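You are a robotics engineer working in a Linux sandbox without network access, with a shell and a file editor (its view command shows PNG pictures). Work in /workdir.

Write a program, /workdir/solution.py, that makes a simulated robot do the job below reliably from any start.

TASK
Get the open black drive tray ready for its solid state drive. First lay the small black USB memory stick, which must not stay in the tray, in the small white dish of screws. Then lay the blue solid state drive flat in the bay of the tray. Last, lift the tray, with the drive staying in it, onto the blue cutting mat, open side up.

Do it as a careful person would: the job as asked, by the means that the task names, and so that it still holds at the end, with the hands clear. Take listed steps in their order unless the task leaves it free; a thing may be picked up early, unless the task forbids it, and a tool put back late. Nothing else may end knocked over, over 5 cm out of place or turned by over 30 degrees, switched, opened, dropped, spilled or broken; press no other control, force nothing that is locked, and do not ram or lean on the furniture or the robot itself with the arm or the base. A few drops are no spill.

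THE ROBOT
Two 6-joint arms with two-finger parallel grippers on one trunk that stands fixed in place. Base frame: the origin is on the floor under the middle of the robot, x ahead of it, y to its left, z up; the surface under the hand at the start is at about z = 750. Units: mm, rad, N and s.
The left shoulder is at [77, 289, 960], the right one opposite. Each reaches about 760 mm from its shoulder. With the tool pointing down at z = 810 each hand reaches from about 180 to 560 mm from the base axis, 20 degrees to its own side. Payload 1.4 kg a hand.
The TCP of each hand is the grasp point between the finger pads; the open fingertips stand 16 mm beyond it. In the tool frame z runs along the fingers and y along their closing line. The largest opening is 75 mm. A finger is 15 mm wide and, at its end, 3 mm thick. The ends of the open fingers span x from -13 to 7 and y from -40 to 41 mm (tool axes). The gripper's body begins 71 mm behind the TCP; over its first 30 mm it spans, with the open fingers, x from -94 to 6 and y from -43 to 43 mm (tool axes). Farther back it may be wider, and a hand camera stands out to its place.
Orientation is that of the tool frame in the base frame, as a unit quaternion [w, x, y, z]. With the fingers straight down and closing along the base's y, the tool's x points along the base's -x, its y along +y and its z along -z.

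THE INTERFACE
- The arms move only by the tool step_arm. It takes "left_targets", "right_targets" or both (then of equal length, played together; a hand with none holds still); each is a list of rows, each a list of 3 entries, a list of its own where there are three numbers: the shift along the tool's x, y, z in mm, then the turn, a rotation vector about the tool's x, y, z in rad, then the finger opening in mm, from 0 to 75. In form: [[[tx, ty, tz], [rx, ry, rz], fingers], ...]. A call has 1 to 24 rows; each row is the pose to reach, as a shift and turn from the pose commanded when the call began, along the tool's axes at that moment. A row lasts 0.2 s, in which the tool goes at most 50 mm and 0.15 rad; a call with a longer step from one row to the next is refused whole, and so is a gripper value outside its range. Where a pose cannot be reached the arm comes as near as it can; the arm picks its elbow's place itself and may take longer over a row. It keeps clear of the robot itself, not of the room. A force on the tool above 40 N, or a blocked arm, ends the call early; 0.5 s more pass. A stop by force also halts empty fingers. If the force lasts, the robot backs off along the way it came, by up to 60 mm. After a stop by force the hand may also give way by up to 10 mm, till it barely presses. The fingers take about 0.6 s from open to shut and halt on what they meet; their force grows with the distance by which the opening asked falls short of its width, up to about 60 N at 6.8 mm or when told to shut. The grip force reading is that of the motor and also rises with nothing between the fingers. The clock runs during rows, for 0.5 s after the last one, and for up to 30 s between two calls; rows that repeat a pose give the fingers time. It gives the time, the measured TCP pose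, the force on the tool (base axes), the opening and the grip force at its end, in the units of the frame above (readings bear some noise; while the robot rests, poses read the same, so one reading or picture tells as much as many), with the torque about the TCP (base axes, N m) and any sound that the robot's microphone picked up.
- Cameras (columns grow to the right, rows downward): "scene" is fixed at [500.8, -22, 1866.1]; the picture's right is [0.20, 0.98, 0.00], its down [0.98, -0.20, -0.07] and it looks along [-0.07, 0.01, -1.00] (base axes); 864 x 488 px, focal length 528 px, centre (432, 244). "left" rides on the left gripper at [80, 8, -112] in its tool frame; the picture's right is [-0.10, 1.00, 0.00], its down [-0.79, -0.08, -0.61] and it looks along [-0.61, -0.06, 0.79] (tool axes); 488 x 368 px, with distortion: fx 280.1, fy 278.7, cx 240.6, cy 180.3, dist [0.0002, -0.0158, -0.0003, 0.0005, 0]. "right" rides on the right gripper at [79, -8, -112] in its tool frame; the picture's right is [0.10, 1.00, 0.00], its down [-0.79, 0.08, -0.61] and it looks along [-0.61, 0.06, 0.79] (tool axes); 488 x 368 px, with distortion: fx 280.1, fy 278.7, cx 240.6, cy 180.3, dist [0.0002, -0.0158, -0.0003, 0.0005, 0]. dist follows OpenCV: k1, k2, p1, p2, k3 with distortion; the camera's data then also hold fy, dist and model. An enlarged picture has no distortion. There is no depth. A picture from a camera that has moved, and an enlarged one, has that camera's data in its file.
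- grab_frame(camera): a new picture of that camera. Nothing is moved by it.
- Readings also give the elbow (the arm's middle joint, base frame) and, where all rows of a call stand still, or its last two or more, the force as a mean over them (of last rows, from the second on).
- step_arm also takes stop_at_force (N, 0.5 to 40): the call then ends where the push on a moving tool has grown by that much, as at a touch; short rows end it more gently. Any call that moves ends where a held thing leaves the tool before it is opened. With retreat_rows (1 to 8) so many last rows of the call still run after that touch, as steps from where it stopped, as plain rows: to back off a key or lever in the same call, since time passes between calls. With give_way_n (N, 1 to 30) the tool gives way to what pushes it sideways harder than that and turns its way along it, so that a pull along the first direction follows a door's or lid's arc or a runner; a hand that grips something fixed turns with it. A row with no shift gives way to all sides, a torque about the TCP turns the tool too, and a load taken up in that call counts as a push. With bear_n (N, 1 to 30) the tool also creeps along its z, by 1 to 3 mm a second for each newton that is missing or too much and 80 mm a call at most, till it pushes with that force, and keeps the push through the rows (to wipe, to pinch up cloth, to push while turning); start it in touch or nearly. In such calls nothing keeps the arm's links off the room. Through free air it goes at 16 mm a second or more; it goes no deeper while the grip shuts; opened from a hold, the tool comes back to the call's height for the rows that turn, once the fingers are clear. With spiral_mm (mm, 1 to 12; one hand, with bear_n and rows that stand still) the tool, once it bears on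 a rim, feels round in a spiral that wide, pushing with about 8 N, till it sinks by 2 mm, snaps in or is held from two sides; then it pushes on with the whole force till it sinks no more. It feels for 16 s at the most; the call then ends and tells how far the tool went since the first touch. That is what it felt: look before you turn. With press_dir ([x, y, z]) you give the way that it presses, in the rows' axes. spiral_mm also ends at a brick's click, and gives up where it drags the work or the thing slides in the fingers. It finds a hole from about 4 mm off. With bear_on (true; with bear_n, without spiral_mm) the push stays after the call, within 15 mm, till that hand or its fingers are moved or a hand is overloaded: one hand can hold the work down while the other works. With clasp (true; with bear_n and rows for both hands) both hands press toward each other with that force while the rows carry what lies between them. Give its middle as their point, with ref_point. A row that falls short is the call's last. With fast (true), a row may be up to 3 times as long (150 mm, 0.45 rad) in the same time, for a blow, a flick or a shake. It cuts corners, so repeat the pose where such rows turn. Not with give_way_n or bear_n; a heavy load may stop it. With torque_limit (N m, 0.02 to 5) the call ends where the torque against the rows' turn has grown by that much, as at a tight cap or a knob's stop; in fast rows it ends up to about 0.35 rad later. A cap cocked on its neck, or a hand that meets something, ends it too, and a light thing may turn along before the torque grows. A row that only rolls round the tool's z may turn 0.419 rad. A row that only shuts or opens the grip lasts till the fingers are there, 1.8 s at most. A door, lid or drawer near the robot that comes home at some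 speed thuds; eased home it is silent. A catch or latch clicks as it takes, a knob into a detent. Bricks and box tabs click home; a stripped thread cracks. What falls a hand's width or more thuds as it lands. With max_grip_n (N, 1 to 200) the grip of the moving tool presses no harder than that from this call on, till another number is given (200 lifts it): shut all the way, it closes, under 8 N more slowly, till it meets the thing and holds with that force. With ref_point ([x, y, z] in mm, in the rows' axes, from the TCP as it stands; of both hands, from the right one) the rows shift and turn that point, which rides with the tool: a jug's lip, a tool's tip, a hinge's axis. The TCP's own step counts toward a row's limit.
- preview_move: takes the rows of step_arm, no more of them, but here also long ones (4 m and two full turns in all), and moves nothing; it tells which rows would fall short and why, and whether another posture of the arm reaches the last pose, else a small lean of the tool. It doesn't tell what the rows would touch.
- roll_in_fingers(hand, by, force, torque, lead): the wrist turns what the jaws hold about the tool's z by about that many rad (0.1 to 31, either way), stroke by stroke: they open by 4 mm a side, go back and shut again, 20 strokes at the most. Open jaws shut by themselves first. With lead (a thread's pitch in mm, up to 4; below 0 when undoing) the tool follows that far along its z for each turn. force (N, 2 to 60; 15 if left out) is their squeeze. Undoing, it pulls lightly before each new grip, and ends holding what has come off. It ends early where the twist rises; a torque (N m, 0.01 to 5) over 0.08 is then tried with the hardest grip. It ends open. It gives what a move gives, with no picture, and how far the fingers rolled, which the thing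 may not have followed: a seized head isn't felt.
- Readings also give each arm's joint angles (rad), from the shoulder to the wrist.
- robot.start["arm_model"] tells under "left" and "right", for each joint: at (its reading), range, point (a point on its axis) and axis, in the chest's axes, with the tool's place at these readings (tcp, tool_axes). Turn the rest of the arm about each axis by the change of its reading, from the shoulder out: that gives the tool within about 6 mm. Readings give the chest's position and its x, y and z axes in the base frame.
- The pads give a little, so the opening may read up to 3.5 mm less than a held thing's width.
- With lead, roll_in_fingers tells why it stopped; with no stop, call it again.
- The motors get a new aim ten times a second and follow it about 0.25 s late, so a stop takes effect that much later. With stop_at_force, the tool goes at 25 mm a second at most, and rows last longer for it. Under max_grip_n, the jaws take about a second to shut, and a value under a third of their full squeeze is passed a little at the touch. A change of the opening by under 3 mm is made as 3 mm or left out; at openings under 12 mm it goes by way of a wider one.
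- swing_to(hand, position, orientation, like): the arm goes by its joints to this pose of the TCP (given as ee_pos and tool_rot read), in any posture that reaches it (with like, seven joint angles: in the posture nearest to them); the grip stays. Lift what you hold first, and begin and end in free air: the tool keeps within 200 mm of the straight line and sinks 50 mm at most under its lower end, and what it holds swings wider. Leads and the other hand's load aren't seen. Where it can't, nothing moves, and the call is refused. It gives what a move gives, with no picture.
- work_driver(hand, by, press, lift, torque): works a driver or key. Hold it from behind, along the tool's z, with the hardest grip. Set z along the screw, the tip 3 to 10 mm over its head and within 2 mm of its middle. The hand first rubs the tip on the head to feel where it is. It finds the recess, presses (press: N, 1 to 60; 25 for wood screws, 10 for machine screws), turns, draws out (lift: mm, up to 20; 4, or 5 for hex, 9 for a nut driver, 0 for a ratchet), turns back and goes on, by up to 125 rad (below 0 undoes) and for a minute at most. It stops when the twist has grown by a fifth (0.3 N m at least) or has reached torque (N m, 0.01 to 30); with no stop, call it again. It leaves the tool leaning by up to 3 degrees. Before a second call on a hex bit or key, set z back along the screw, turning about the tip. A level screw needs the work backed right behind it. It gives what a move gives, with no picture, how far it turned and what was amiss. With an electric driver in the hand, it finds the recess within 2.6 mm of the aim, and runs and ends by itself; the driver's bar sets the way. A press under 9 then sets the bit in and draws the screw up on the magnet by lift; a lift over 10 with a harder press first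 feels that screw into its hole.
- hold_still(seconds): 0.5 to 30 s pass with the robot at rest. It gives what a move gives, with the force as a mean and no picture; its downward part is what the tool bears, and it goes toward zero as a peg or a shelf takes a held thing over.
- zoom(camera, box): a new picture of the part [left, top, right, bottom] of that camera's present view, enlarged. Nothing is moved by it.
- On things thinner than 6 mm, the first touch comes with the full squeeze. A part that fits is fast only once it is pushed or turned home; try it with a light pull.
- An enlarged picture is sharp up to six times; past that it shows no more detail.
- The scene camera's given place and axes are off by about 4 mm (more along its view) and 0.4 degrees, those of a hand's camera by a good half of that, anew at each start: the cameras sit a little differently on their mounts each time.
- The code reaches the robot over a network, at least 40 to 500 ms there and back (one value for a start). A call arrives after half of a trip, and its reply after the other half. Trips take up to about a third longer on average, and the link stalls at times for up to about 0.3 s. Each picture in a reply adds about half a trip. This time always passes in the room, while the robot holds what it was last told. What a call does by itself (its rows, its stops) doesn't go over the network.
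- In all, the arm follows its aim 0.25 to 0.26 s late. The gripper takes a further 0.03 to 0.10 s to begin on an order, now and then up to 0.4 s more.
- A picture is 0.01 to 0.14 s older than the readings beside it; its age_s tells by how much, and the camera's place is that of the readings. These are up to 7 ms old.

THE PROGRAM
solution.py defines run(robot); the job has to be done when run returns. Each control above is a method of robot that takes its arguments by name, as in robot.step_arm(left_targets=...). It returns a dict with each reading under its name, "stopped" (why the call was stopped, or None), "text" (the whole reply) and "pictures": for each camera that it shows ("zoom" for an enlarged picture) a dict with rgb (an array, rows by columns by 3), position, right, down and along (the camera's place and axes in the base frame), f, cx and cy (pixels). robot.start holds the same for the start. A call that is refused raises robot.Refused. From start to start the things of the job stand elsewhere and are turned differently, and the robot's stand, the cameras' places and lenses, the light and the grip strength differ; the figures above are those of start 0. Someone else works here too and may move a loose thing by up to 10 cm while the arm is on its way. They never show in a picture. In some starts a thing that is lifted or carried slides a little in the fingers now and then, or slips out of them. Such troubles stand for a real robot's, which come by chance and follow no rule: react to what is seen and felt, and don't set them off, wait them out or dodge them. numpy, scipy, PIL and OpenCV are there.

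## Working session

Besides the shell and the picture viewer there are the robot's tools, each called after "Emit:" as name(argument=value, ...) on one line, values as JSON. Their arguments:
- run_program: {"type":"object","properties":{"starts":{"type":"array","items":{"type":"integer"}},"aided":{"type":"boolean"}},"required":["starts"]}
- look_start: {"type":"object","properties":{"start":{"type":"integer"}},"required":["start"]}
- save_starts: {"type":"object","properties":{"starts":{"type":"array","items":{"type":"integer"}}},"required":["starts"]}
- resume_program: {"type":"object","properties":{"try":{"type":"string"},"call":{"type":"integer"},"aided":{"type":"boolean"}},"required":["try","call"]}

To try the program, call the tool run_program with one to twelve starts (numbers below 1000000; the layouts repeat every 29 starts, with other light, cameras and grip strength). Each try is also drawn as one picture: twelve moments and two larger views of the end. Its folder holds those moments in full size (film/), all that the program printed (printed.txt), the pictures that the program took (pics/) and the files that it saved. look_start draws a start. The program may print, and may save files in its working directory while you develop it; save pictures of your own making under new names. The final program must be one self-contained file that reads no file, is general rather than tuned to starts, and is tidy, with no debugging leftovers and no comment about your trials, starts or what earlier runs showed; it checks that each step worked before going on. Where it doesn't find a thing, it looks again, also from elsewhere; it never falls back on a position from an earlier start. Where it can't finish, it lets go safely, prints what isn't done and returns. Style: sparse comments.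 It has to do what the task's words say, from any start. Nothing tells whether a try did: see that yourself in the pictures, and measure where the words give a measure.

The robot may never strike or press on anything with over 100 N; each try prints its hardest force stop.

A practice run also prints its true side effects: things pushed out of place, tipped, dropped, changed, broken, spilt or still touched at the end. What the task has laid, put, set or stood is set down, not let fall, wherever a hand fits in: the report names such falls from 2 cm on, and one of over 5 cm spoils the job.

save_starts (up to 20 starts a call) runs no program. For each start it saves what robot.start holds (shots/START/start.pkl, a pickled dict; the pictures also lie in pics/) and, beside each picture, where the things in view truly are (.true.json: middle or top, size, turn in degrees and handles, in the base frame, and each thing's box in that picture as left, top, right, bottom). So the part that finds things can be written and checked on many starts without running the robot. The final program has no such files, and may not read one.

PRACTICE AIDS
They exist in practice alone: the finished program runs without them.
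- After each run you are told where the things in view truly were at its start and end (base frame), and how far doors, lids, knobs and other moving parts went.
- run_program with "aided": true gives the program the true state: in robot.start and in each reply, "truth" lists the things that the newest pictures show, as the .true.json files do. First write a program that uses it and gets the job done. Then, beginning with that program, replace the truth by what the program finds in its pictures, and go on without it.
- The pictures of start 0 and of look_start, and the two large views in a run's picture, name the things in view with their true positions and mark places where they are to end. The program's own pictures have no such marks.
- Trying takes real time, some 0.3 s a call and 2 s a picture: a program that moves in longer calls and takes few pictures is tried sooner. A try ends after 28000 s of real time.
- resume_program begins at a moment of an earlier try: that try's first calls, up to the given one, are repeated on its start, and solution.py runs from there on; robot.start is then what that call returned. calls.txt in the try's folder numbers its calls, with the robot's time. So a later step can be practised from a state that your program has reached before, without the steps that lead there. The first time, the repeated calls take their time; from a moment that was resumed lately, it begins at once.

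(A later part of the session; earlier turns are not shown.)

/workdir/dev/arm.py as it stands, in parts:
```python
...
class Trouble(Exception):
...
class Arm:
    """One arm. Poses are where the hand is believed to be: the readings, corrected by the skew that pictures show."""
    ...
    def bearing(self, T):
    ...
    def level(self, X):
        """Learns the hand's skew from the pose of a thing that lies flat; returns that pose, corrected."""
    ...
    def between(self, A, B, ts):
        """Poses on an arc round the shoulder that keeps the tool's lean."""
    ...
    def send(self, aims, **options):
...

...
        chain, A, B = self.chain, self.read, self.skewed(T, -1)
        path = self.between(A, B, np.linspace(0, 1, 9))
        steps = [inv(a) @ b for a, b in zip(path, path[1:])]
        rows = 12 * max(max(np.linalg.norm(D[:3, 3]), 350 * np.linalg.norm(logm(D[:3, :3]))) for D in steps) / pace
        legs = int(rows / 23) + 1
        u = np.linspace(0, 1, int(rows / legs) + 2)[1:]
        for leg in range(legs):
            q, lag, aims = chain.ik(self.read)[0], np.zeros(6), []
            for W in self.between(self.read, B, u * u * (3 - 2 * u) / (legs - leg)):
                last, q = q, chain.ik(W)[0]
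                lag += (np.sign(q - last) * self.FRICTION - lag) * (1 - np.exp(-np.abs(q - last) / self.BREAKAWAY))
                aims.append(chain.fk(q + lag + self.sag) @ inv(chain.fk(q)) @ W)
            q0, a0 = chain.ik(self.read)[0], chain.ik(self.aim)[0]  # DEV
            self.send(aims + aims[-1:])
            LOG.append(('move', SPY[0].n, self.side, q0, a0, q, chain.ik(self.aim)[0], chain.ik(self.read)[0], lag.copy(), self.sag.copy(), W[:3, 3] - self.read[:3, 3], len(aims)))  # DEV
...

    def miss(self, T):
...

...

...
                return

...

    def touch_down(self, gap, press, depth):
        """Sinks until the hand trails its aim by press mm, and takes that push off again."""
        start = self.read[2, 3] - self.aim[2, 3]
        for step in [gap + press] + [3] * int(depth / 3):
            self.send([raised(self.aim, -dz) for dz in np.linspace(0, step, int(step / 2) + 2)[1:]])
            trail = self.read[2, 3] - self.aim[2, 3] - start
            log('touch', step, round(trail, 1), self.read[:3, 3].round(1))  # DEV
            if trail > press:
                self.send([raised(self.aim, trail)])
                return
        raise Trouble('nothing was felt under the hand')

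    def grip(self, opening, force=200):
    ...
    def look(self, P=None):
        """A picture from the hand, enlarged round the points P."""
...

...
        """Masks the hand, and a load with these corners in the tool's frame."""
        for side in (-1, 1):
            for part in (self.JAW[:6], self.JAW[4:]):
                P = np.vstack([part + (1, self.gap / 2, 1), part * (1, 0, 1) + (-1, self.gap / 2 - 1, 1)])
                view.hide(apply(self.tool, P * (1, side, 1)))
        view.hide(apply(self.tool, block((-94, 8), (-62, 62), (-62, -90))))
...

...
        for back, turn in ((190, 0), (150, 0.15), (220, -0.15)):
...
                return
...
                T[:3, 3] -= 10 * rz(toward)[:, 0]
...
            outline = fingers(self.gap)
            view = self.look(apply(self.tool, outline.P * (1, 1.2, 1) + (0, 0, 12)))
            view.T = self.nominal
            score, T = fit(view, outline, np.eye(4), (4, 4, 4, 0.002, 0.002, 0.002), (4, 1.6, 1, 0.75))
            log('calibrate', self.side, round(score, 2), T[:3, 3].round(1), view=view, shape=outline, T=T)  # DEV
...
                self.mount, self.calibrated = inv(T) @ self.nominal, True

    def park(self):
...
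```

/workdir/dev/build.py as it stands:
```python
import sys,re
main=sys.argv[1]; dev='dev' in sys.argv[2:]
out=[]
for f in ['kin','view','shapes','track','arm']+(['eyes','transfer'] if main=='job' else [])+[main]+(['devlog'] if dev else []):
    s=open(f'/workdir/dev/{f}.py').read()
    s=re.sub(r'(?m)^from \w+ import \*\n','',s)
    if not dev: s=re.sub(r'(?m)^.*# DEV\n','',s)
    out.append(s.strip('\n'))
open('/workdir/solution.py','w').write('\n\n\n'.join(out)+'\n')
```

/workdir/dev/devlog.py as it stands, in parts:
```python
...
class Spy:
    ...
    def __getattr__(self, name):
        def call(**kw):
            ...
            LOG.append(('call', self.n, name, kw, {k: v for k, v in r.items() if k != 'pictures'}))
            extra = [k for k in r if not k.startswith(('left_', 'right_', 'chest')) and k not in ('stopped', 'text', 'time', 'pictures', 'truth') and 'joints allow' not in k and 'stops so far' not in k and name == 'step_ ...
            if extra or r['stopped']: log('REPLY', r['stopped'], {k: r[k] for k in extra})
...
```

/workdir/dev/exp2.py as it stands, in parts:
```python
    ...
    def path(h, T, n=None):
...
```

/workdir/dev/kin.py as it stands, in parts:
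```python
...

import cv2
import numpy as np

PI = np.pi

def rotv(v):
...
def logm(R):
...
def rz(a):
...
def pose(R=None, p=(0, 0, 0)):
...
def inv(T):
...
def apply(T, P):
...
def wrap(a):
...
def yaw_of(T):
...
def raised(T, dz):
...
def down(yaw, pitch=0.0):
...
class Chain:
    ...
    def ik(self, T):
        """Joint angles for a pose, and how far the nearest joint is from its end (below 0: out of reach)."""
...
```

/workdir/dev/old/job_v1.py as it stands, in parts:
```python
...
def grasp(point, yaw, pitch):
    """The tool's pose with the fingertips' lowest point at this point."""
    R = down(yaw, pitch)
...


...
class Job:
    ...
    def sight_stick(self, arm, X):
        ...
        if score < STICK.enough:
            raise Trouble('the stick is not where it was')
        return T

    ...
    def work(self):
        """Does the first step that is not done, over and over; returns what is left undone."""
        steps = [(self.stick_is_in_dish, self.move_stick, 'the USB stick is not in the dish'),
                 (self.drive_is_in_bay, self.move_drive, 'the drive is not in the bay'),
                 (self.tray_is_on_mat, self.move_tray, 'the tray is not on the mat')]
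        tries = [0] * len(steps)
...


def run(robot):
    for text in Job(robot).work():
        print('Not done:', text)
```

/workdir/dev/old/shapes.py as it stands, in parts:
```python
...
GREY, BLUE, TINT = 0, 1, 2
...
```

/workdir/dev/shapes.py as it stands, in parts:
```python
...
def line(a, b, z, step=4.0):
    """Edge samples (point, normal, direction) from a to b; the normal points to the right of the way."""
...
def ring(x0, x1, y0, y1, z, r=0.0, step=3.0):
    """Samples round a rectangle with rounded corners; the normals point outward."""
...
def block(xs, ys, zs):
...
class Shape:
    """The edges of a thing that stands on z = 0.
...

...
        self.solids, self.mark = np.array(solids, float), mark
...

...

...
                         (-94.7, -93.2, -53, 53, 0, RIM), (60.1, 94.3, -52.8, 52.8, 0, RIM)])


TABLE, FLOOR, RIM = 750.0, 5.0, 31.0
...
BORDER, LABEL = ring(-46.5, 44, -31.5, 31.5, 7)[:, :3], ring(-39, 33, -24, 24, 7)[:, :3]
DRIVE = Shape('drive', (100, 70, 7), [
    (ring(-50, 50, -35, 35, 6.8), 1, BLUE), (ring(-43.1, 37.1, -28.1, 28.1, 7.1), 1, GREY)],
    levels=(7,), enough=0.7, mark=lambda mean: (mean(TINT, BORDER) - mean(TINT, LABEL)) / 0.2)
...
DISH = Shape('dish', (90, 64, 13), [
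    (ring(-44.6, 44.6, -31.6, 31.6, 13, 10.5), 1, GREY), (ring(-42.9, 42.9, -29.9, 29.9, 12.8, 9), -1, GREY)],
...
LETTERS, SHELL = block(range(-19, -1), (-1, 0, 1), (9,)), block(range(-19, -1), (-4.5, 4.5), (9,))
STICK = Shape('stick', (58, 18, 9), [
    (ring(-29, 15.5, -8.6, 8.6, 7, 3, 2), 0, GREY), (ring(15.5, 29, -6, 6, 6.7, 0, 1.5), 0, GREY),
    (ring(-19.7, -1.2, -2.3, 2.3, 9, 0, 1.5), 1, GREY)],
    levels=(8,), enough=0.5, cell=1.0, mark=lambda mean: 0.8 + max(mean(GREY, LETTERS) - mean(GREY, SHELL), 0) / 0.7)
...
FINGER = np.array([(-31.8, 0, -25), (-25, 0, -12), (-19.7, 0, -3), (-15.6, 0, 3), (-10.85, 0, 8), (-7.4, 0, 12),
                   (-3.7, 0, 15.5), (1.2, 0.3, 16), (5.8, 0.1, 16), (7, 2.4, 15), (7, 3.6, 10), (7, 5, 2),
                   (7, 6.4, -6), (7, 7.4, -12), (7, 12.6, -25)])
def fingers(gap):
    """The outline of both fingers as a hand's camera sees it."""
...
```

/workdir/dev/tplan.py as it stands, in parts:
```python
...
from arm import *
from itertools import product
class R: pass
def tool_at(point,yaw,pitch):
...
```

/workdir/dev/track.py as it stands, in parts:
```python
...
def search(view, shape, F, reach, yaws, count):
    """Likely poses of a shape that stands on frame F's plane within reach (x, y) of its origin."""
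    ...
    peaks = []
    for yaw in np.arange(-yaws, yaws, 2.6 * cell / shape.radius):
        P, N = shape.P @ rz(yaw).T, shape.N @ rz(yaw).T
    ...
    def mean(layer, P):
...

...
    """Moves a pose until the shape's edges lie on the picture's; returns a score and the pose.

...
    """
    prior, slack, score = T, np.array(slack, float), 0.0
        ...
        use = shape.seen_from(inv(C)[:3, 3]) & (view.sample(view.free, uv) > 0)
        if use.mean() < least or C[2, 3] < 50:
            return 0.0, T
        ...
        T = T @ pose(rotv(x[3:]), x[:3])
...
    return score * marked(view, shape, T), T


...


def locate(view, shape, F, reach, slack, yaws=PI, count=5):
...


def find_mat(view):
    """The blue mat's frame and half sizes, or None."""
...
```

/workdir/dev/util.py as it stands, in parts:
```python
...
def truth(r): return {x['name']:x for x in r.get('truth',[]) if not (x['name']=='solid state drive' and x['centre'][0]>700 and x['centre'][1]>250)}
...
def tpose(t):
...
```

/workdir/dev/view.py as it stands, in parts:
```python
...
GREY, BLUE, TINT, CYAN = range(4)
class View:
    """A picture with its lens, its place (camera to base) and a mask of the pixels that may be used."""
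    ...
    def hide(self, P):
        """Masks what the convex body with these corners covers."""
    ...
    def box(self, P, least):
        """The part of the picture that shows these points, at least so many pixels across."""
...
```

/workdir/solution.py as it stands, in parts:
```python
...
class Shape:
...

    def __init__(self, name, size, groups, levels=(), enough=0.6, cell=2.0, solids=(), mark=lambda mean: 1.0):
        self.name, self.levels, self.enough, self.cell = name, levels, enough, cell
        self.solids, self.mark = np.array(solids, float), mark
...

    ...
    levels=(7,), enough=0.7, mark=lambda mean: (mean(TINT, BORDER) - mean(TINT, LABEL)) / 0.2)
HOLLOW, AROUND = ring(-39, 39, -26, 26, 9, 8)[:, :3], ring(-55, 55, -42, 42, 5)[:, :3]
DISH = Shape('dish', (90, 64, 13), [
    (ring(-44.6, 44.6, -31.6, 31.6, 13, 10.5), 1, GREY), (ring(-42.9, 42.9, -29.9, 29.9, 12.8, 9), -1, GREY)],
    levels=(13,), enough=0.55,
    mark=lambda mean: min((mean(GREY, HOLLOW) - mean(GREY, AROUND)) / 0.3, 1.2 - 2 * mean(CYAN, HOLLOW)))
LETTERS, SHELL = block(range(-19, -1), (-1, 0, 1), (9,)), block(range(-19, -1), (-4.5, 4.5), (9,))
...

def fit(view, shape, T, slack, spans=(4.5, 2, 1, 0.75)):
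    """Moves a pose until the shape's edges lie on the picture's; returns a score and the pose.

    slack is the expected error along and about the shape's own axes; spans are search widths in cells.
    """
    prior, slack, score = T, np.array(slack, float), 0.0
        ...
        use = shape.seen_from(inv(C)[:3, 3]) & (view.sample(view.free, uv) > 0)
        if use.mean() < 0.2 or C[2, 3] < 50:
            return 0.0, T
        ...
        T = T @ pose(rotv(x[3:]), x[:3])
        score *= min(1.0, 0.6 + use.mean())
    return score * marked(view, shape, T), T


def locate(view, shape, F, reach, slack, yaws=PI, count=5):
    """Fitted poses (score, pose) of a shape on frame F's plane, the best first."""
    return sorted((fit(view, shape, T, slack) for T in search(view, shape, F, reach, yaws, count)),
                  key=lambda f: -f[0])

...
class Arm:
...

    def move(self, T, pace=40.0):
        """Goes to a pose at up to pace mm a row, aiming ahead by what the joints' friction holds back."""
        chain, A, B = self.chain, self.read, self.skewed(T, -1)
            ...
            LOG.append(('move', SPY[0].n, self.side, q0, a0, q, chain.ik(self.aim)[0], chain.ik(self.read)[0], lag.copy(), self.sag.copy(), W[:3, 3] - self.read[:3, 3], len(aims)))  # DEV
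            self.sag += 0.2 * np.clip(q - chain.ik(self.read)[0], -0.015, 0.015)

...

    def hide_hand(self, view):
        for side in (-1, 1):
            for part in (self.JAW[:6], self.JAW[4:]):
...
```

```bash
cd /workdir/dev; python3 - <<'E'
s=open('arm.py').read()
s=s.replace('''    def move(self, T, pace=40.0):
        """Goes to a pose at up to pace mm a row, aiming ahead by what the joints' friction holds back."""''','''    def move(self, T, pace=40.0, learn=0.2):
        """Goes to a pose at up to pace mm a row, aiming ahead by what friction and sag hold the joints back."""''')
s=s.replace("self.sag += 0.2 * np.clip(q - chain.ik(self.read)[0], -0.015, 0.015)","self.sag += learn * np.clip(q - chain.ik(self.read)[0], -0.03, 0.03)")
a=s.index("    def settle("); b=s.index("    def touch_down(")
s=s[:a]+'''    def near(self, T, play):
        """Whether the hand is within play of a pose along the fingers' closing line, and nearly so otherwise."""
        return abs(self.miss(T) @ T[:3, 1]) < play and np.linalg.norm(self.miss(T)) < play + 2

    def settle(self, T, play):
        for _ in range(5):
            self.move(T, 20)
            if self.near(T, play):
                return

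    def lower(self, T, slack):
        """Goes gently down to a pose; tells whether the hand came within slack of its height."""
        self.move(T, 8, learn=0)
        if -slack < self.miss(T)[2] < -1.2:
            self.move(T, 8, learn=0)
        log('lower', (self.miss(T) @ T[:3, :3]).round(1))  # DEV
        return self.miss(T)[2] > -slack

'''+s[b:]
a=s.index("    def calibrate(")
s=s[:a]+'''    def calibrate(self, bright):
        """Finds the camera's true place on the hand from the fingers' outline against the bright ground there."""
        toward = self.bearing(bright)
        for back, turn in ((190, 0), (150, 0.15), (220, -0.15)):
            if self.calibrated:
                return
            T = pose(down(toward + turn, 0.45), (*bright[:2, 3], TABLE + 130) - back * rz(toward)[:, 0])
            while self.ease(T) < 1 and T[0, 3] > 350:
                T[:3, 3] -= 10 * rz(toward)[:, 0]
            self.move(T)
            outline = fingers(self.gap)
            view = self.look(apply(self.tool, outline.P * (1, 1.2, 1) + (0, 0, 12)))
            view.T = self.nominal
            score, T = fit(view, outline, np.eye(4), (4, 4, 4, 0.002, 0.002, 0.002), (4, 1.6, 1, 0.75))
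            log('calibrate', self.side, round(score, 2), T[:3, 3].round(1), view=view, shape=outline, T=T)  # DEV
            if score > outline.enough:
                self.mount, self.calibrated = inv(T) @ self.nominal, True

    def park(self):
        if np.linalg.norm(self.miss(self.home)) > 40:
            if self.read[2, 3] < TABLE + 130:
                self.move(raised(self.tool, TABLE + 140 - self.read[2, 3]), 25)
            self.opening = 75.0
            self.move(self.home)
'''
open('arm.py','w').write(s)

s=open('track.py').read()
s=s.replace("def fit(view, shape, T, slack, spans=(4.5, 2, 1, 0.75)):","def fit(view, shape, T, slack, spans=(4.5, 2, 1, 0.75), least=0.2):")
s=s.replace("""    slack is the expected error along and about the shape's own axes; spans are search widths in cells.
""","""    slack is the expected error along and about the shape's own axes, spans are search widths in cells,
    least is the share of the edges that must show.
""")
s=s.replace("if use.mean() < 0.2 or","if use.mean() < least or").replace("score *= min(1.0, 0.6 + use.mean())","score *= min(1.0, 0.8 + use.mean() - least)")
s=s.replace("for yaw in np.arange(-yaws, yaws, 2.6 * cell / shape.radius):","for yaw in np.arange(-1, 1, 2.6 * cell / shape.radius / yaws) * yaws:") if 0 else s
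s=s.replace('''    return sorted((fit(view, shape, T, slack) for T in search(view, shape, F, reach, yaws, count)),
                  key=lambda f: -f[0])''','''    return best(fit(view, shape, T, slack) for T in search(view, shape, F, reach, min(yaws, shape.yaws), count))''')
s=s.replace('''"""Fitted poses (score, pose) of a shape on frame F's plane, the best first."""''','''"""The best fit (score, pose) of a shape on frame F's plane."""''')
s=s.replace('''def locate(''','''def best(options):
    return max(options, key=lambda option: option[0])


def locate(''')
open('track.py','w').write(s)

s=open('shapes.py').read()
s=s.replace("def __init__(self, name, size, groups, levels=(), enough=0.6, cell=2.0, solids=(), mark=lambda mean: 1.0):\n        self.name, self.levels, self.enough, self.cell = name, levels, enough, cell",
 "def __init__(self, name, size, groups, levels=(), enough=0.6, cell=2.0, yaws=PI, solids=(), mark=lambda mean: 1):\n        self.name, self.levels, self.enough, self.cell, self.yaws = name, levels, enough, cell, yaws")
a=s.index("TABLE, FLOOR, RIM ="); b=s.index("BORDER, LABEL")
s=s[:a]+'''def tray_shape(windows):
    side, end = RIM - 0.9, RIM + 0.6
    body = np.vstack([block((68, 86), range(-45, 46, 15), (RIM,)), block(range(-85, 56, 20), (-48, 48), (RIM,))])
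    outer = [line((-88, -52.8), (59, -52.8), side), line((59, 52.8), (-88, 52.8), side),
             line((-94.7, 52), (-94.7, -52), end), line((94.3, -52), (94.3, 52), end, 3),
             line((60, -52.8), (94, -52.8), end, 3), line((94, 52.8), (60, 52.8), end, 3)]
    inner = [line((59, -51.1), (-88, -51.1), side), line((-88, 51.1), (59, 51.1), side),
             line((-93.2, -50), (-93.2, 50), end), line((60.1, 50), (60.1, -50), end, 3)]
    outer += [ring(x, x + 36, -22.8, 23.3, FLOOR, 12) for x in windows]
    return Shape('tray', (189, 106, RIM), [(np.vstack(outer), 0, GREY), (np.vstack(inner), 1, GREY)],
                 levels=(RIM, FLOOR), enough=0.55, mark=lambda mean: 1.1 - 2 * mean(CYAN, body),
                 solids=[(-88, 60, -52.8, -51.1, 0, side), (-88, 60, 51.1, 52.8, 0, side),
                         (-94.7, -93.2, -53, 53, 0, RIM), (60.1, 94.3, -52.8, 52.8, 0, RIM)])


TABLE, FLOOR, RIM = 750.0, 5.0, 31.0
BAY = pose(None, (-16.4, 0, FLOOR))
TRAY, FULL_TRAY = tray_shape((-78, -7)), tray_shape(())
'''+s[b:]
s=s.replace("HOLLOW, AROUND = ring(-39, 39, -26, 26, 9, 8)[:, :3], ring(-55, 55, -42, 42, 5)[:, :3]","LIP, HOLLOW = ring(-43.7, 43.7, -30.7, 30.7, 13, 10)[:, :3], ring(-39, 39, -26, 26, 9, 8)[:, :3]")
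s=s.replace("""    levels=(13,), enough=0.55,
    mark=lambda mean: min((mean(GREY, HOLLOW) - mean(GREY, AROUND)) / 0.3, 1.2 - 2 * mean(CYAN, HOLLOW)))""","""    levels=(13,), enough=0.6, yaws=PI / 2,
    mark=lambda mean: min((mean(GREY, LIP) - 4.7) / 0.6, 1.2 - 2 * mean(CYAN, HOLLOW)))""")
open('shapes.py','w').write(s)
E
cat > eyes.py <<'E'
from arm import *

# Expected errors along and about a thing's own axes.
FROM_ABOVE = (10, 10, 8, 0.005, 0.005, 0.1)
FROM_HAND = (10, 10, 10, 0.07, 0.07, 0.1)
UPRIGHT = (10, 10, 6, 0.02, 0.02, 0.1)
SEEN_BEFORE = (3, 3, 3, 0.015, 0.015, 0.02)
ON_PLANE = (4, 4, 0.7, 0.01, 0.01, 0.1)
IN_HAND = (5, 1.5, 4, 0.04, 0.12, 0.03)


def flat(T, z=TABLE):
    return pose(rz(yaw_of(T)), (*T[:2, 3], z))


def footprint(T, shape, F):
    """A shape's corners (x, y) in frame F."""
    return apply(inv(F) @ T, shape.corners)[:, :2]


def inside(view, F, shape, reach, yaws=PI):
    """The pose of a thing that lies on frame F's plane, or None."""
    score, T = locate(view, shape, F, reach, ON_PLANE, yaws, 6)
    log('inside', shape.name, round(score, 2), (inv(F) @ T)[:3, 3].round(1), view=view, shape=shape, T=T)  # DEV
    return T if score > shape.enough else None


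class Eyes:
    """Finds things in the pictures and remembers where each was last seen."""

    def __init__(self, robot, arms):
        self.robot, self.arms = robot, arms
        self.scene = View(robot.start['pictures']['scene'])
        self.seen = {}

    def overhead(self, centre, half):
        P = block((-1, 1), (-1, 1), (0,)) * (*half, 0) + (*centre, TABLE)
        return View(self.robot.zoom(camera='scene', box=self.scene.box(P, 80))['pictures']['zoom'])

    def areas(self, shape):
        """Parts of the table to search, as (centre, reach), the likeliest first."""
        if shape is STICK:
            areas = [((x, y), (105, 105)) for x in (270, 470) for y in range(-400, 401, 200)]
        else:
            areas = [((390, y), (200, 180)) for y in (0, 330, -330)] + [((660, 0), (120, 260))]
        if shape.name not in self.seen:
            return areas
        last = self.seen[shape.name][:2, 3]
        return [(last, (35, 35)), (last, (130, 130))] + sorted(areas, key=lambda area: np.linalg.norm(area[0] - last))

    def from_above(self, shape):
        top, found = shape.enough, None
        for centre, reach in self.areas(shape):
            view = self.overhead(centre, np.add(reach, 0.75 * shape.radius))
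            score, T = locate(view, shape, pose(None, (*centre, TABLE)), reach, FROM_ABOVE)
            log('area', shape.name, np.round(centre), round(score, 2), view=view, shape=shape, T=T)  # DEV
            if max(reach) > 40 and score > 0.75 * shape.enough:
                view = self.overhead(T[:2, 3], (shape.radius + 15,) * 2)
                score, T = locate(view, shape, T, (12, 12), FROM_ABOVE, count=4)
                log('close', shape.name, round(score, 2), view=view, shape=shape, T=T)  # DEV
            if score > top:
                top, found = score, (view, T)
            if top > shape.enough + 0.14:
                break
        return found

    def from_hands(self, shape):
        for arm in self.arms:
            sign = np.sign(arm.home[1, 3])
            for x, y in ((280, 280), (420, 280), (390, 60), (280, 60)):
                arm.move(pose(down(-0.3 * sign, -0.1), (x, sign * y, 910)))
                view = arm.look()
                arm.hide_hand(view)
                score, T = locate(view, shape, pose(None, (x, sign * y, TABLE)), (150, 170), FROM_HAND)
                log('sweep', shape.name, round(score, 2), view=view, shape=shape, T=T)  # DEV
                found = score > 0.85 * shape.enough and self.spot(arm, shape, T)
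                if found:
                    arm.park()
                    return found
            arm.park()

    def find(self, shape):
        """Looks for a thing with the hands parked; returns the picture and the thing's pose in it."""
        found = self.from_above(shape) or self.from_hands(shape)
        if not found:
            raise Trouble(f'the {shape.name} was not found')
        self.seen[shape.name] = flat(found[1])
        return found

    def mat(self):
        """The mat's frame and half sizes."""
        for _ in range(3):
            mat = find_mat(View(self.robot.grab_frame(camera='scene')['pictures']['scene']))
            if mat:
                return mat
        raise Trouble('the mat was not found')

    def spot(self, arm, shape, X, wide=False, load=None):
        """Looks for a thing round X with a hand's camera; returns the picture and the thing's pose, or None."""
        view = arm.look(None if wide else apply(X, shape.corners + np.sign(shape.corners) * (15, 15, 0)))
        arm.hide_hand(view, load)
        slack = UPRIGHT if shape is STICK else FROM_HAND
        reach, yaws = ((130, 130), PI) if wide else ((25, 25), 0.2)
        score, T = best([locate(view, shape, X, reach, slack, yaws, 4), fit(view, shape, X, slack)])
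        log('sight', shape.name, round(score, 2), 'shift', (T - X)[:3, 3].round(1), 'tilt', np.degrees(T[:2, 2]).round(1), view=view, shape=shape, T=T)  # DEV
        if score < shape.enough:
            return None
        if shape is not STICK:
            T = arm.level(T)
            view.T = arm.tool @ arm.mount
        self.seen[shape.name] = flat(T)
        return view, T

    def sight(self, arm, shape, X, load=None):
        found = self.spot(arm, shape, X, False, load) or self.spot(arm, shape, X, True, load)
        if not found:
            raise Trouble(f'the {shape.name} is not where it was')
        return found
E
cat > transfer.py <<'E'
from eyes import *
from itertools import product

PITCHES = (0, 8, -8, 15, -15, 22, -22, 30)


def grasp(point, yaw, pitch):
    """The tool's pose with the fingertips' lowest point at this point."""
    R = down(yaw, pitch)
    return pose(R, np.array(point) - [*(12 * R[:2, 2]), (FINGER * (1, 0, 1) @ R[2]).min()])


def grasps(points, pitches=PITCHES, yaws=(0, PI)):
    return [(cost + 1.5 * abs(pitch), grasp(point, yaw, pitch))
            for (cost, point), yaw, pitch in product(points, yaws, np.radians(pitches))]


class Transfer:
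    """One hand takes the thing at X and lays it down in the receiver at F.

    G is the chosen grasp (the tool in the thing's frame), H the thing in the tool's frame, place the thing in F.
    Each kind names: its grasps and places with their costs; the openings for taking and for letting go;
    the grip's force; the gaps that mean a hold; the heights at which the hand looks on its way down;
    the play across the thing; how high it is carried; how far the aim may lead when it is set down.
    """

    def __init__(self, eyes, X, F):
        self.eyes, self.X, self.F = eyes, X, F
        self.arm = self.G = self.H = self.place = self.origin = self.skew = None

    def run(self):
        self.approach()
        self.take()
        self.carry()
        self.lay()

    def goal(self, place):
        return self.F @ place

    def ease(self, arm, A, B):
        """How easily an arm takes the thing with the tool at A and lays it down with the tool at B."""
        ease = 1.0
        for T in (B, A, raised(B, 25), raised(A, 25)):
            ease = min(ease, arm.ease(T, self.opening))
            if ease < 0:
                return ease
        way = arm.between(raised(A, self.height), raised(B, self.height), np.linspace(0, 1, 6))
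        return min(ease, *(arm.ease(T, self.opening) for T in way))

    def plan(self, X):
        """The best (arm, grasp, place) for the thing at X, or None."""
        goals = [(cost, place, self.goal(place)) for cost, place in self.places]
        options = []
        for arm, (cost, G) in product(self.eyes.arms, self.grasps):
            A = X @ G
            if arm.ease(A, self.opening) > 0.3:
                cost += np.linalg.norm(A[:2, 3] - arm.chain.base) / 1000 + 0.1 * abs(wrap(yaw_of(A) - arm.bearing(A)))
                options += [(cost + more + 0.15 * abs(wrap(yaw_of(Y) - yaw_of(X))), arm, G, place, Y)
                            for more, place, Y in goals]
        least, plan = np.inf, None
        for cost, arm, G, place, Y in sorted(options, key=lambda option: option[0]):
            if cost > least:
                break
            ease = self.ease(arm, X @ G, Y @ G)
            if ease > 0.3 and cost + 2 * (1 - ease) < least:
                least, plan = cost + 2 * (1 - ease), (arm, G, place)
        if plan: log('plan', self.thing.name, plan[0].side, round(least, 2), 'pitch', round(np.degrees(np.arcsin(-plan[1][2, 0]))), 'at', (X @ plan[1])[:3, 3].round(), round(np.degrees(yaw_of(X @ plan[1]))), 'to', self.goal(plan[2])[:3, 3].round(), round(np.degrees(yaw_of(self.goal(plan[2])))), 'place', round(np.degrees(yaw_of(plan[2]))), 'ease', round(self.ease(plan[0], X @ plan[1], self.goal(plan[2]) @ plan[1]), 2))  # DEV
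        return plan

    def bring_in_reach(self):
        raise Trouble(f'the {self.thing.name} is out of reach')

    def use(self, arm):
        self.arm = arm
        for other in self.eyes.arms:
            if other is not arm:
                other.park()
        if not arm.calibrated:
            arm.park()
            arm.calibrate(self.eyes.mat()[0])
        arm.opening = self.opening

    def survey(self):
        """Looks at the receiver while no load hides it."""
        self.arm.move(raised(self.goal(self.place) @ self.G, 90))
        self.F = self.eyes.sight(self.arm, self.receiver, self.F)[1]
        self.skew = self.arm.skew

    def sight(self):
        self.X = self.eyes.sight(self.arm, self.thing, self.X)[1]

    def approach(self):
        for _ in range(5):
            plan = self.plan(self.X)
            if not plan:
                self.bring_in_reach()
                continue
            arm, self.G, self.place = plan
            self.use(arm)
            self.survey()
            was = self.X
            arm.move(raised(was @ self.G, 100))
            self.sight()
            ease = self.ease(arm, self.X @ self.G, self.goal(self.place) @ self.G)
            if np.linalg.norm((self.X - was)[:2, 3]) < 30 and ease > 0.2:
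                return
        raise Trouble(f'there is no way to grasp the {self.thing.name}')

    def hover(self):
        last = self.stops[-1]
        for height in self.stops + (last,) * 5:
            self.arm.settle(raised(self.X @ self.G, height), self.play if height == last else 4)
            self.sight()
            log('miss', height, (self.arm.miss(raised(self.X @ self.G, height)) @ self.X[:3, :3]).round(1), 'z', round(self.X[2, 3], 1))  # DEV
            if height == last and self.arm.near(raised(self.X @ self.G, last), self.play):
                return
        raise Trouble(f'the hand did not come to rest over the {self.thing.name}')

    def take(self):
        arm = self.arm
        for _ in range(4):
            self.hover()
            if arm.lower(self.X @ self.G, 3.5):
                break
            arm.move(raised(arm.tool, 20), 12)
        else:
            raise Trouble(f'the fingers did not get round the {self.thing.name}')
        self.H, self.origin = inv(arm.tool) @ self.X, arm.tool
        self.H[1, 3] = inv(self.G)[1, 3]
        arm.grip(0, self.force)
        self.check_grip()

    def holds(self):
        return self.H is not None and self.gaps[0] < self.arm.gap < self.gaps[1]

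    def check_grip(self):
        log('gap', self.arm.gap)  # DEV
        if not self.holds():
            raise Trouble(f'the {self.thing.name} is not in the fingers')

    def watch_load(self):
        """Measures how the load sits in the fingers now."""
        self.check_grip()
        tool = self.arm.tool
        view = self.arm.look(apply(tool @ self.H, self.thing.corners * 1.25))
        self.arm.hide_hand(view)
        tool = self.arm.tool
        score, T = fit(view, self.thing, tool @ self.H, IN_HAND)
        if score < self.thing.enough:
            slips = [pose(rotv((0, turn, 0)), (x, 0, 0)) for turn, x in product((0, 0.25, -0.25), (0, 9, -9))]
            score, T = best(fit(view, self.thing, tool @ slip @ self.H, IN_HAND) for slip in slips)
        E = inv(tool @ self.H) @ T; log('in hand', round(score, 2), E[:3, 3].round(1), np.degrees(logm(E[:3, :3])).round(1), view=view, shape=self.thing, T=T)  # DEV
        if score > self.thing.enough:
            self.H = inv(tool) @ T

    def over(self, T):
        """The tool's pose that holds the load level over T at the carrying height."""
        return flat(T, self.goal(np.eye(4))[2, 3] + self.height) @ inv(self.H)

    def carry(self):
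        arm = self.arm
        arm.move(raised(arm.tool, arm.miss(self.over(self.X))[2]), 12, learn=0.6)
        self.watch_load()
        if not arm.near(self.over(self.X), 3):
            arm.move(self.over(self.X), 12, learn=0.5)
        arm.skew = self.skew
        arm.move(self.over(self.goal(self.place)), 22, learn=0.4)
        self.watch_load()

    def aim(self, height):
        """Checks on the receiver past the load; returns the tool's pose with the load that high over its place."""
        arm, load = self.arm, apply(self.H, self.thing.corners * 1.06)
        view = arm.look(apply(self.F, self.receiver.corners * 1.25))
        arm.hide_hand(view, load)
        score, F = fit(view, self.receiver, self.F, SEEN_BEFORE, least=0.1)
        log('again', self.receiver.name, round(score, 2), 'shift', (F - self.F)[:3, 3].round(1), view=view, shape=self.receiver, T=F)  # DEV
        self.F = F if score > self.receiver.enough else self.eyes.sight(arm, self.receiver, self.F, load)[1]
        return raised(self.goal(self.place), height) @ inv(self.H)

    def lay(self):
        arm = self.arm
        arm.settle(self.aim(self.height - self.place[2, 3]), 2)
        if not arm.lower(self.aim(16), 6):
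            raise Trouble(f'the {self.thing.name} does not go down into the {self.receiver.name}')
        self.watch_load()
        T = self.aim(0)
        arm.settle(raised(T, 10), 1.5)
        arm.lower(raised(T, 4), 1)
        self.put_down(-arm.miss(T)[2], 12)

    def put_down(self, gap, depth):
        self.arm.touch_down(gap, self.press, depth)
        self.check_grip()
        self.let_go()

    def let_go(self):
        self.eyes.seen[self.thing.name] = flat(self.arm.tool @ self.H)
        self.H = None
        self.arm.grip(max(self.release, min(self.arm.gap + 6, 75)))
        self.arm.move(raised(self.arm.tool, 45), 12)

    def undo(self):
        """Puts a load back where it was taken; if that has failed once, down where the hand is."""
        if self.holds():
            arm, origin, self.origin = self.arm, self.origin, None
            if origin is not None and np.linalg.norm(arm.miss(origin)) > 8:
                arm.move(raised(arm.tool, origin[2, 3] + self.height - 4 - arm.read[2, 3]), 12)
                arm.move(raised(origin, self.height - 4), 22)
                arm.lower(raised(origin, 8), 1)
            self.put_down(0, 60)
        elif self.H is not None:
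            self.let_go()


class StickTransfer(Transfer):
    thing, receiver = STICK, DISH
    grasps = grasps([(0, (-5, 0, 2.5))])
    places = [(3 * skew ** 2, pose(rz(yaw + skew), (0, 0, 8))) for yaw in (0, PI) for skew in np.arange(-3, 4) * 0.2]
    opening, release, force, gaps = 36.0, 28.0, 20, (13, 21)
    stops, play, height, press = (40, 12), 2.5, 43, 1.5

    def __init__(self, eyes, X, F, bed=None):
        """bed is the stick's pose in the tray, if it lies there."""
        super().__init__(eyes, X, F)
        self.bed = bed

    def sight(self):
        if self.bed is None:
            return super().sight()
        view, tray = self.eyes.sight(self.arm, TRAY, self.X @ inv(self.bed))
        X = inside(view, tray @ self.bed, STICK, (12, 12), 0.3)
        if X is None:
            raise Trouble('the stick is not where it was')
        self.X, self.bed = X, flat(inv(tray) @ X, FLOOR)


class DriveTransfer(Transfer):
    thing, receiver = DRIVE, TRAY
    grasps = grasps([(0, (0, 0, 1)), (0.6, (20, 0, 1)), (0.6, (-20, 0, 1))])
    places = [(0, BAY @ pose(rz(yaw))) for yaw in (0, PI)]
    opening, release, force, gaps = 75.0, 75.0, 35, (65, 72.5)
    stops, play, height, press = (25, 9), 0.7, 45, 2.5

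    def clear_of_tray(self, X):
        P, half = footprint(X, DRIVE, self.F), TRAY.corners[-1, :2] + 20
        return (P.min(0) > half).any() or (P.max(0) < -half).any()

    def bring_in_reach(self):
        """Slides the drive under the fingertips to where the hand has room round it."""
        touches = grasps([(0, (0, 0, 7))], (0, 10, -10), np.arange(8) * PI / 4)
        for way, turn in product((45, 65, -45), (0, 0.5, -0.5, 1, -1, 1.5, -1.5)):
            shift = pose(None, way * rz(turn)[:, 0])
            if self.clear_of_tray(shift @ self.X) and self.plan(shift @ self.X):
                break
        else:
            raise Trouble('the drive is out of reach')
        _, arm, G = best((self.ease(arm, self.X @ G, shift @ self.X @ G) - cost, arm, G)
                         for arm, (cost, G) in product(self.eyes.arms, touches))
        self.use(arm)
        arm.opening = 30.0
        for height in (100, 25):
            arm.move(raised(self.X @ G, height))
            was = self.X
            self.sight()
            if np.linalg.norm((self.X - was)[:2, 3]) > 30:
                return arm.move(raised(arm.tool, 100 - height))
        arm.lower(raised(self.X @ G, 5), 1)
        arm.touch_down(5, 2.5, 9)
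        start = raised(arm.aim, -4)
        arm.send([pose(None, shift[:3, 3] * t) @ start for t in np.linspace(0, 1, 14)])
        log('drawn', arm.read[:3, 3].round(1), (arm.read - arm.aim)[:3, 3].round(1))  # DEV
        arm.move(raised(arm.tool, 90), 15, learn=0)
        self.X = shift @ self.X
        self.sight()


class TrayTransfer(Transfer):
    thing = FULL_TRAY
    grasps = grasps([(0, (0, -52, 15)), (0, (0, 52, 15))], PITCHES + (37,))
    opening, release, force, gaps = 22.0, 18.0, 200, (0.6, 5)
    stops, play, height, press = (28,), 2.0, 30, 5

    def __init__(self, eyes, X):
        F, half = eyes.mat()
        super().__init__(eyes, X, F)
        self.first, self.places = X, []
        for yaw, margin in product(np.arange(24) * PI / 12, (45, 30, 20, 10, 0, -25)):
            room = half - margin - np.abs(rz(yaw)[:2, :2]) @ TRAY.corners[-1, :2]
            for spot in product((-1, -0.5, 0, 0.5, 1), repeat=2):
                place = pose(rz(yaw), (*(room * spot), 0))
                Y = F @ place
                if max(np.abs(spot)) == 1 and Y[0, 3] < F[0, 3]:
                    self.places.append(((45 - margin) / 25 + np.linalg.norm((Y - X)[:2, 3]) / 600, place))

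    def goal(self, place):
        """The goal as seen from above, moved by as much as the hand sees the tray elsewhere."""
        turn = np.clip(wrap(yaw_of(self.X) - yaw_of(self.first)), -0.12, 0.12)
        return pose(None, np.clip((self.X - self.first)[:3, 3], -20, 20)) @ self.F @ place @ pose(rz(turn))

    def survey(self):
        pass

    def sight(self):
        super().sight()
        self.skew = self.arm.skew

    def lay(self):
        self.arm.lower(raised(self.goal(self.place), 10) @ inv(self.H), 1)
        self.put_down(4, 30)
E
cat > job.py <<'E'
from transfer import *


class Job:
    def __init__(self, robot):
        self.arms = [Arm(robot, 'left'), Arm(robot, 'right')]
        self.eyes = Eyes(robot, self.arms)
        self.transfer = None

    def stick_is_in_dish(self):
        """Whether a dark patch as large as the stick's body lies in the dish."""
        view, dish = self.eyes.find(DISH)
        plan = view.plan(view.layers[GREY], dish, np.arange(-42, 43), np.arange(-29, 30), 11)
        dark = cv2.medianBlur((plan < np.percentile(plan, 85) - 0.5).astype(np.uint8), 9)
        body = cv2.morphologyEx(dark, cv2.MORPH_OPEN, cv2.getStructuringElement(cv2.MORPH_ELLIPSE, (13, 13)),
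                                borderValue=0)
        log('dark', body.sum(), view=view, shape=DISH, T=dish)  # DEV
        return body.sum() > 550

    def drive_is_in_bay(self):
        view, tray = self.eyes.find(TRAY)
        drive = inside(view, tray @ BAY, DRIVE, (30, 20))
        return drive is not None and (np.abs(footprint(drive, DRIVE, tray @ BAY)) < (77.5, 52)).all()

    def tray_is_on_mat(self):
        F, half = self.eyes.mat()
        return (np.abs(footprint(self.eyes.seen['tray'], TRAY, F)) < half - 3).all()

    def move_stick(self):
        eyes = self.eyes
        view, tray = eyes.find(TRAY)
        X = inside(view, tray @ BAY, STICK, (70, 45))
        if X is None:
            return StickTransfer(eyes, flat(eyes.find(STICK)[1]), eyes.seen['dish'])
        bed = flat(inv(tray) @ X, FLOOR)
        return StickTransfer(eyes, flat(tray) @ bed, eyes.seen['dish'], bed)

    def move_drive(self):
        return DriveTransfer(self.eyes, flat(self.eyes.find(DRIVE)[1]), self.eyes.seen['tray'])

    def move_tray(self):
        return TrayTransfer(self.eyes, self.eyes.seen['tray'])

    def clear_hands(self):
        if self.transfer:
            self.transfer.undo()
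        for arm in self.arms:
            arm.park()

    def work(self):
        """Checks the steps in their order and does the first that is not done, in rounds; returns what is left."""
        steps = [(self.stick_is_in_dish, self.move_stick, 'the USB stick is not in the dish'),
                 (self.drive_is_in_bay, self.move_drive, 'the drive is not in the bay'),
                 (self.tray_is_on_mat, self.move_tray, 'the tray is not on the mat')]
        left = steps
        for rounds in range(12, -1, -1):
            try:
                self.clear_hands()
                left = list(dropwhile(lambda step: step[0](), steps))
                if not left or rounds == 0:
                    break
                self.transfer = left[0][1]()
                self.transfer.run()
            except Trouble as trouble:
                print(trouble)
        return [step[2] for step in left]


def run(robot):
    for text in Job(robot).work():
        print('Not done:', text)
E
python3 - <<'E'
s=open('arm.py').read()
s=s.replace("    def hide_hand(self, view):\n","    def hide_hand(self, view, load=None):\n        \"\"\"Masks the hand, and a load with these corners in the tool's frame.\"\"\"\n")
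s=s.replace("        view.hide(apply(self.tool, block((-94, 8), (-62, 62), (-62, -90))))\n","        view.hide(apply(self.tool, block((-94, 8), (-62, 62), (-62, -90))))\n        if load is not None:\n            view.hide(apply(self.tool, load))\n")
open('arm.py','w').write(s)
s=open('transfer.py').read().replace("from itertools import product\n","")
s=s.replace("""        tool = self.arm.tool
        view = self.arm.look(apply(tool @ self.H""","""        view = self.arm.look(apply(self.arm.tool @ self.H""")
open('transfer.py','w').write(s)
s=open('kin.py').read().replace("import numpy as np\nimport cv2\n","from itertools import dropwhile, product\n\nimport cv2\nimport numpy as np\n")
open('kin.py','w').write(s)
s=open('build.py').read().replace("'arm',main]","'arm']+(['eyes','transfer'] if main=='job' else [])+[main]")
open('build.py','w').write(s)
s=open('devlog.py').read().replace("and 'joints allow' not in k","and 'joints allow' not in k and 'stops so far' not in k")
open('devlog.py','w').write(s)
E
cat > t16.py <<'E'
import sys,time; sys.path.insert(0,'/workdir/dev')
from util import *
import transfer, eyes as EY, arm as AR
from transfer import *
def log(*a,**k): print('   ',*a)
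transfer.log=log
class R: pass
for i in (map(int,sys.argv[1:]) if sys.argv[1:] else range(29)):
    s=pickle.load(open(f'/workdir/shots/{i}/start.pkl','rb')); t=truth({'truth':json.load(open(f'/workdir/shots/{i}/pics/000_scene.true.json'))['things']})
    r=R(); r.start=s; arms=[Arm(r,'left'),Arm(r,'right')]; e=Eyes(r,arms)
    tray,drive,dish=[tpose(t[n]) for n in('enclosure tray','solid state drive','screw dish')]
    m=np.array(t['blue cutting mat']['top']); e.mat=lambda:(pose(None,(m[0],m[1],753)),np.array([150,225]))
    stick=tray@pose(rz(PI/2),(-20,0,5)); t0=time.time()
    print(i,'mat',m[:2])
    for T in (StickTransfer(e,stick,dish),DriveTransfer(e,drive,tray),TrayTransfer(e,tray)):
        p=T.plan(T.X)
        if not p: print('    NO PLAN',T.thing.name,T.X[:2,3],np.degrees(yaw_of(T.X)))
        elif isinstance(T,TrayTransfer): print('      margin',(np.array([150,225])-np.abs(footprint(T.goal(p[2]),TRAY,T.F))).min().round(),'cpu',round(time.time()-t0,1))
E
python3 t16.py | sed 's/  */ /g; s/ plan / /; s/\. / /g; s/\.\]/]/g'
```

```text
0 mat [650 -50]
 stick right 0.62 pitch 0 at [391 25 774] 51 to [ 304 -323 758] -174 place 0 ease 0.99
 drive left 0.54 pitch 0 at [303 321 767] -89 to [385 24 755] -39 place 180 ease 1.0
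 tray right 1.19 pitch 0 at [339 -6 781] -39 to [ 598 -136 753] 90 place 90 ease 0.98
 margin 45.0 cpu 0.3
1 mat [650 0]
 stick right 0.62 pitch 0 at [269 64 774] 3 to [342 -90 758] 144 place 0 ease 1.0
 drive left 0.56 pitch 0 at [381 328 767] 2 to [264 68 755] 93 place 0 ease 1.0
 tray left 2.06 pitch 30 at [315 93 782] -87 to [640 127 753] 180 place 180 ease 1.0
 margin 45.0 cpu 0.3
2 mat [ 700 -100]
 stick right 0.82 pitch 8 at [402 49 774] 11 to [ 480 -195 758] -12 place 180 ease 1.0
 drive left 0.48 pitch 0 at [370 234 767] -31 to [409 47 755] -79 place 0 ease 1.0
 tray right 2.67 pitch 37 at [464 34 781] 101 to [ 690 -227 753] 180 place 180 ease 0.91
 margin 45.0 cpu 1.0
3 mat [650 0]
 stick right 2.4 pitch 15 at [423 60 774] -8 to [ 275 -235 758] -54 place -34 ease 0.9
 drive left 0.47 pitch 0 at [317 294 767] -108 to [430 55 755] -98 place 0 ease 1.0
 tray left 1.61 pitch 30 at [377 52 782] -98 to [598 85 753] -90 place -90 ease 1.0
 margin 45.0 cpu 0.4
4 mat [ 650 -100]
 stick right 0.58 pitch 0 at [289 -72 774] -38 to [ 366 -305 758] 101 place 180 ease 1.0
 drive left 0.5 pitch 0 at [292 202 767] -51 to [287 -66 755] -128 place 180 ease 1.0
 tray right 1.2 pitch 8 at [255 -22 782] 52 to [ 598 -186 753] 90 place 90 ease 1.0
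 margin 45.0 cpu 0.2
5 mat [650 -50]
 stick right 0.77 pitch 0 at [316 -21 774] -35 to [ 284 -288 758] 59 place 0 ease 1.0
 drive left 1.61 pitch -22 at [234 116 767] -69 to [318 -27 755] 55 place 180 ease 1.0
 tray right 1.32 pitch 0 at [352 -70 781] 55 to [ 598 -136 753] 90 place 90 ease 0.98
 margin 45.0 cpu 0.3
6 mat [650 -50]
 stick right 0.71 pitch 0 at [289 -14 774] 106 to [ 338 -349 758] 10 place 0 ease 1.0
 drive left 0.46 pitch 0 at [347 326 767] 51 to [291 -9 755] 16 place 0 ease 1.0
 tray right 1.25 pitch 0 at [321 -54 781] 16 to [ 598 -136 753] -90 place -90 ease 0.98
 margin 45.0 cpu 0.2
7 mat [650 -50]
 stick right 0.54 pitch 0 at [347 -60 774] 118 to [ 405 -212 758] 105 place 0 ease 1.0
 NO PLAN drive [213 172] 90.0
 tray right 1.16 pitch 0 at [386 -92 781] 28 to [ 598 -136 753] -90 place -90 ease 0.98
 margin 45.0 cpu 0.2
8 mat [700 -50]
 stick right 0.67 pitch 0 at [389 39 774] 90 to [ 366 -159 758] 43 place 0 ease 1.0
 drive left 0.74 pitch 0 at [482 228 767] -75 to [393 44 755] 0 place 0 ease 1.0
 tray right 2.68 pitch 37 at [402 -8 781] 0 to [ 674 -192 753] 0 place 0 ease 1.0
 margin 30.0 cpu 0.9
9 mat [650 -50]
 stick right 0.76 pitch 0 at [375 -42 774] -55 to [ 265 -219 758] -28 place -11 ease 1.0
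 drive left 0.58 pitch 0 at [326 329 767] 95 to [374 -49 755] -145 place 0 ease 1.0
 tray right 1.17 pitch 0 at [ 391 -101 781] 35 to [ 598 -136 753] 90 place 90 ease 0.98
 margin 45.0 cpu 0.2
10 mat [600 -50]
 stick right 0.46 pitch 0 at [303 -45 774] 64 to [ 275 -337 758] 33 place 180 ease 1.0
 drive left 0.37 pitch 0 at [383 165 767] -19 to [308 -42 755] -26 place 0 ease 1.0
 tray right 0.98 pitch 0 at [300 -96 781] -26 to [571 -88 753] -75 place -75 ease 1.0
 margin 45.0 cpu 0.2
11 mat [700 0]
 stick right 0.67 pitch 0 at [355 35 774] 24 to [ 337 -138 758] -88 place 180 ease 1.0
 drive left 0.59 pitch 0 at [433 278 767] 8 to [349 36 755] -66 place 180 ease 1.0
 tray left 2.77 pitch 37 at [387 79 781] -66 to [674 142 753] 180 place 180 ease 1.0
 margin 30.0 cpu 1.4
12 mat [650 0]
 stick right 0.59 pitch 0 at [336 82 774] 105 to [ 268 -162 758] -88 place 180 ease 1.0
 drive left 0.4 pitch 0 at [275 280 767] 48 to [334 76 755] 15 place 180 ease 1.0
 tray left 1.63 pitch -22 at [309 123 781] 15 to [598 85 753] -90 place -90 ease 1.0
 margin 45.0 cpu 0.4
13 mat [700 0]
 stick right 1.01 pitch 15 at [381 105 774] 98 to [ 365 -209 758] 90 place 0 ease 1.0
 drive left 0.51 pitch 0 at [341 297 767] 56 to [384 114 755] 8 place 0 ease 1.0
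 tray left 2.45 pitch 37 at [386 166 781] 8 to [674 142 753] 0 place 0 ease 1.0
 margin 30.0 cpu 0.7
14 mat [650 0]
 stick right 0.8 pitch 0 at [285 32 774] 119 to [ 288 -241 758] 8 place 180 ease 1.0
 drive left 0.47 pitch 0 at [284 343 767] -33 to [286 38 755] 29 place 0 ease 1.0
 tray left 1.66 pitch -22 at [279 94 781] 29 to [598 86 753] 90 place 90 ease 1.0
 margin 45.0 cpu 0.4
15 mat [ 700 -100]
 stick right 0.5 pitch 0 at [382 -61 774] 21 to [ 329 -287 758] 47 place 0 ease 1.0
 drive left 0.65 pitch 8 at [366 112 768] -72 to [388 -63 755] -69 place 0 ease 1.0
 tray right 2.42 pitch 0 at [345 -97 781] -69 to [ 613 -220 753] -90 place -90 ease 1.0
 margin 10.0 cpu 1.2
16 mat [ 600 -100]
 stick right 0.63 pitch 0 at [346 -37 774] -27 to [ 383 -287 758] 17 place 0 ease 1.0
 drive left 0.57 pitch 0 at [339 265 767] -9 to [348 -42 755] 63 place 180 ease 1.0
 tray right 0.8 pitch 0 at [295 -33 781] 63 to [ 548 -100 753] -90 place -90 ease 1.0
 margin 45.0 cpu 0.2
17 mat [650 0]
 stick right 0.94 pitch 0 at [308 45 774] 118 to [ 419 -265 758] -37 place 180 ease 1.0
 drive left 0.44 pitch 0 at [385 337 767] 46 to [309 51 755] 28 place 0 ease 1.0
 tray left 1.62 pitch -22 at [303 107 781] 28 to [598 86 753] 90 place 90 ease 1.0
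 margin 45.0 cpu 0.4
18 mat [650 -50]
 stick right 0.42 pitch 0 at [318 -65 774] 71 to [ 383 -267 758] -116 place 0 ease 1.0
 drive left 0.33 pitch 0 at [336 233 767] -28 to [313 -68 755] -19 place 180 ease 1.0
 tray right 1.13 pitch 0 at [ 280 -112 781] -19 to [ 598 -136 753] 90 place 90 ease 0.98
 margin 45.0 cpu 0.2
19 mat [650 0]
 stick right 0.63 pitch 0 at [297 7 774] 8 to [ 375 -212 758] -109 place 0 ease 1.0
 drive left 0.64 pitch 0 at [387 230 767] 17 to [291 10 755] -82 place 180 ease 1.0
 tray left 1.7 pitch 30 at [237 25 782] -82 to [598 86 753] 90 place 90 ease 1.0
 margin 45.0 cpu 0.4
20 mat [650 -50]
 stick right 0.55 pitch 0 at [292 -44 774] 33 to [ 423 -254 758] -79 place 180 ease 1.0
 drive left 0.74 pitch 0 at [417 194 767] -124 to [286 -44 755] 123 place 0 ease 1.0
 tray right 1.19 pitch 0 at [233 -58 781] -57 to [ 598 -136 753] 90 place 90 ease 0.98
 margin 45.0 cpu 0.2
21 mat [650 0]
 stick left 0.69 pitch 0 at [348 71 774] -41 to [ 286 -154 758] -164 place 0 ease 1.0
 drive left 0.49 pitch 0 at [260 241 767] -42 to [350 65 755] 49 place 180 ease 1.0
 tray left 1.6 pitch -22 at [303 91 781] 49 to [598 85 753] -90 place -90 ease 1.0
 margin 45.0 cpu 0.4
22 mat [650 -50]
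 stick right 0.73 pitch 0 at [386 -27 774] -34 to [ 335 -323 758] 34 place 0 ease 1.0
 drive left 0.79 pitch 0 at [240 159 767] -82 to [388 -32 755] 56 place 180 ease 0.81
 tray right 1.28 pitch 0 at [422 -75 781] 56 to [ 598 -136 753] 90 place 90 ease 0.98
 margin 45.0 cpu 0.3
23 mat [ 650 -100]
 stick right 0.69 pitch -8 at [307 -41 773] 60 to [ 246 -306 758] 22 place 180 ease 1.0
 drive left 0.44 pitch -8 at [258 217 767] -25 to [312 -40 755] -30 place 0 ease 1.0
 tray right 1.08 pitch 0 at [300 -93 781] -30 to [ 598 -143 753] -90 place -90 ease 1.0
 margin 45.0 cpu 0.2
24 mat [700 0]
 stick right 0.71 pitch 0 at [289 72 774] 24 to [ 430 -215 758] -56 place 0 ease 1.0
 drive left 0.53 pitch 0 at [460 240 767] -71 to [295 71 755] 114 place 180 ease 1.0
 tray left 2.79 pitch 37 at [347 84 781] -66 to [674 142 753] 0 place 0 ease 1.0
 margin 30.0 cpu 1.3
25 mat [650 -50]
 stick right 0.72 pitch 0 at [410 -56 774] -2 to [ 294 -277 758] 86 place 0 ease 1.0
 drive left 2.92 pitch 30 at [247 220 768] -120 to [415 -60 755] 88 place 180 ease 0.45
 tray right 1.19 pitch 15 at [362 -77 782] 88 to [ 598 -136 753] -90 place -90 ease 1.0
 margin 45.0 cpu 0.2
26 mat [ 650 -100]
 stick right 0.56 pitch 0 at [327 -34 774] 43 to [ 383 -233 758] -25 place 0 ease 1.0
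 drive left 1.44 pitch -8 at [245 138 767] 29 to [333 -33 755] 133 place 180 ease 0.67
 tray right 1.05 pitch 0 at [306 -80 781] -47 to [ 598 -143 753] -90 place -90 ease 1.0
 margin 45.0 cpu 0.2
27 mat [650 -50]
 stick right 0.55 pitch 0 at [275 21 774] 20 to [ 315 -267 758] 162 place 180 ease 1.0
 drive left 0.58 pitch 0 at [268 228 767] 33 to [269 23 755] 110 place 0 ease 1.0
 tray right 2.16 pitch 37 at [217 13 781] 110 to [598 -50 753] 90 place 90 ease 0.94
 margin 45.0 cpu 0.5
28 mat [650 -50]
 stick right 0.53 pitch 0 at [280 3 774] 86 to [ 314 -252 758] 46 place 0 ease 1.0
 drive left 0.47 pitch 0 at [338 180 767] -49 to [284 8 755] 176 place 180 ease 1.0
 tray right 1.25 pitch 0 at [296 -45 781] -4 to [ 598 -136 753] -90 place -90 ease 0.98
 margin 45.0 cpu 0.2
```

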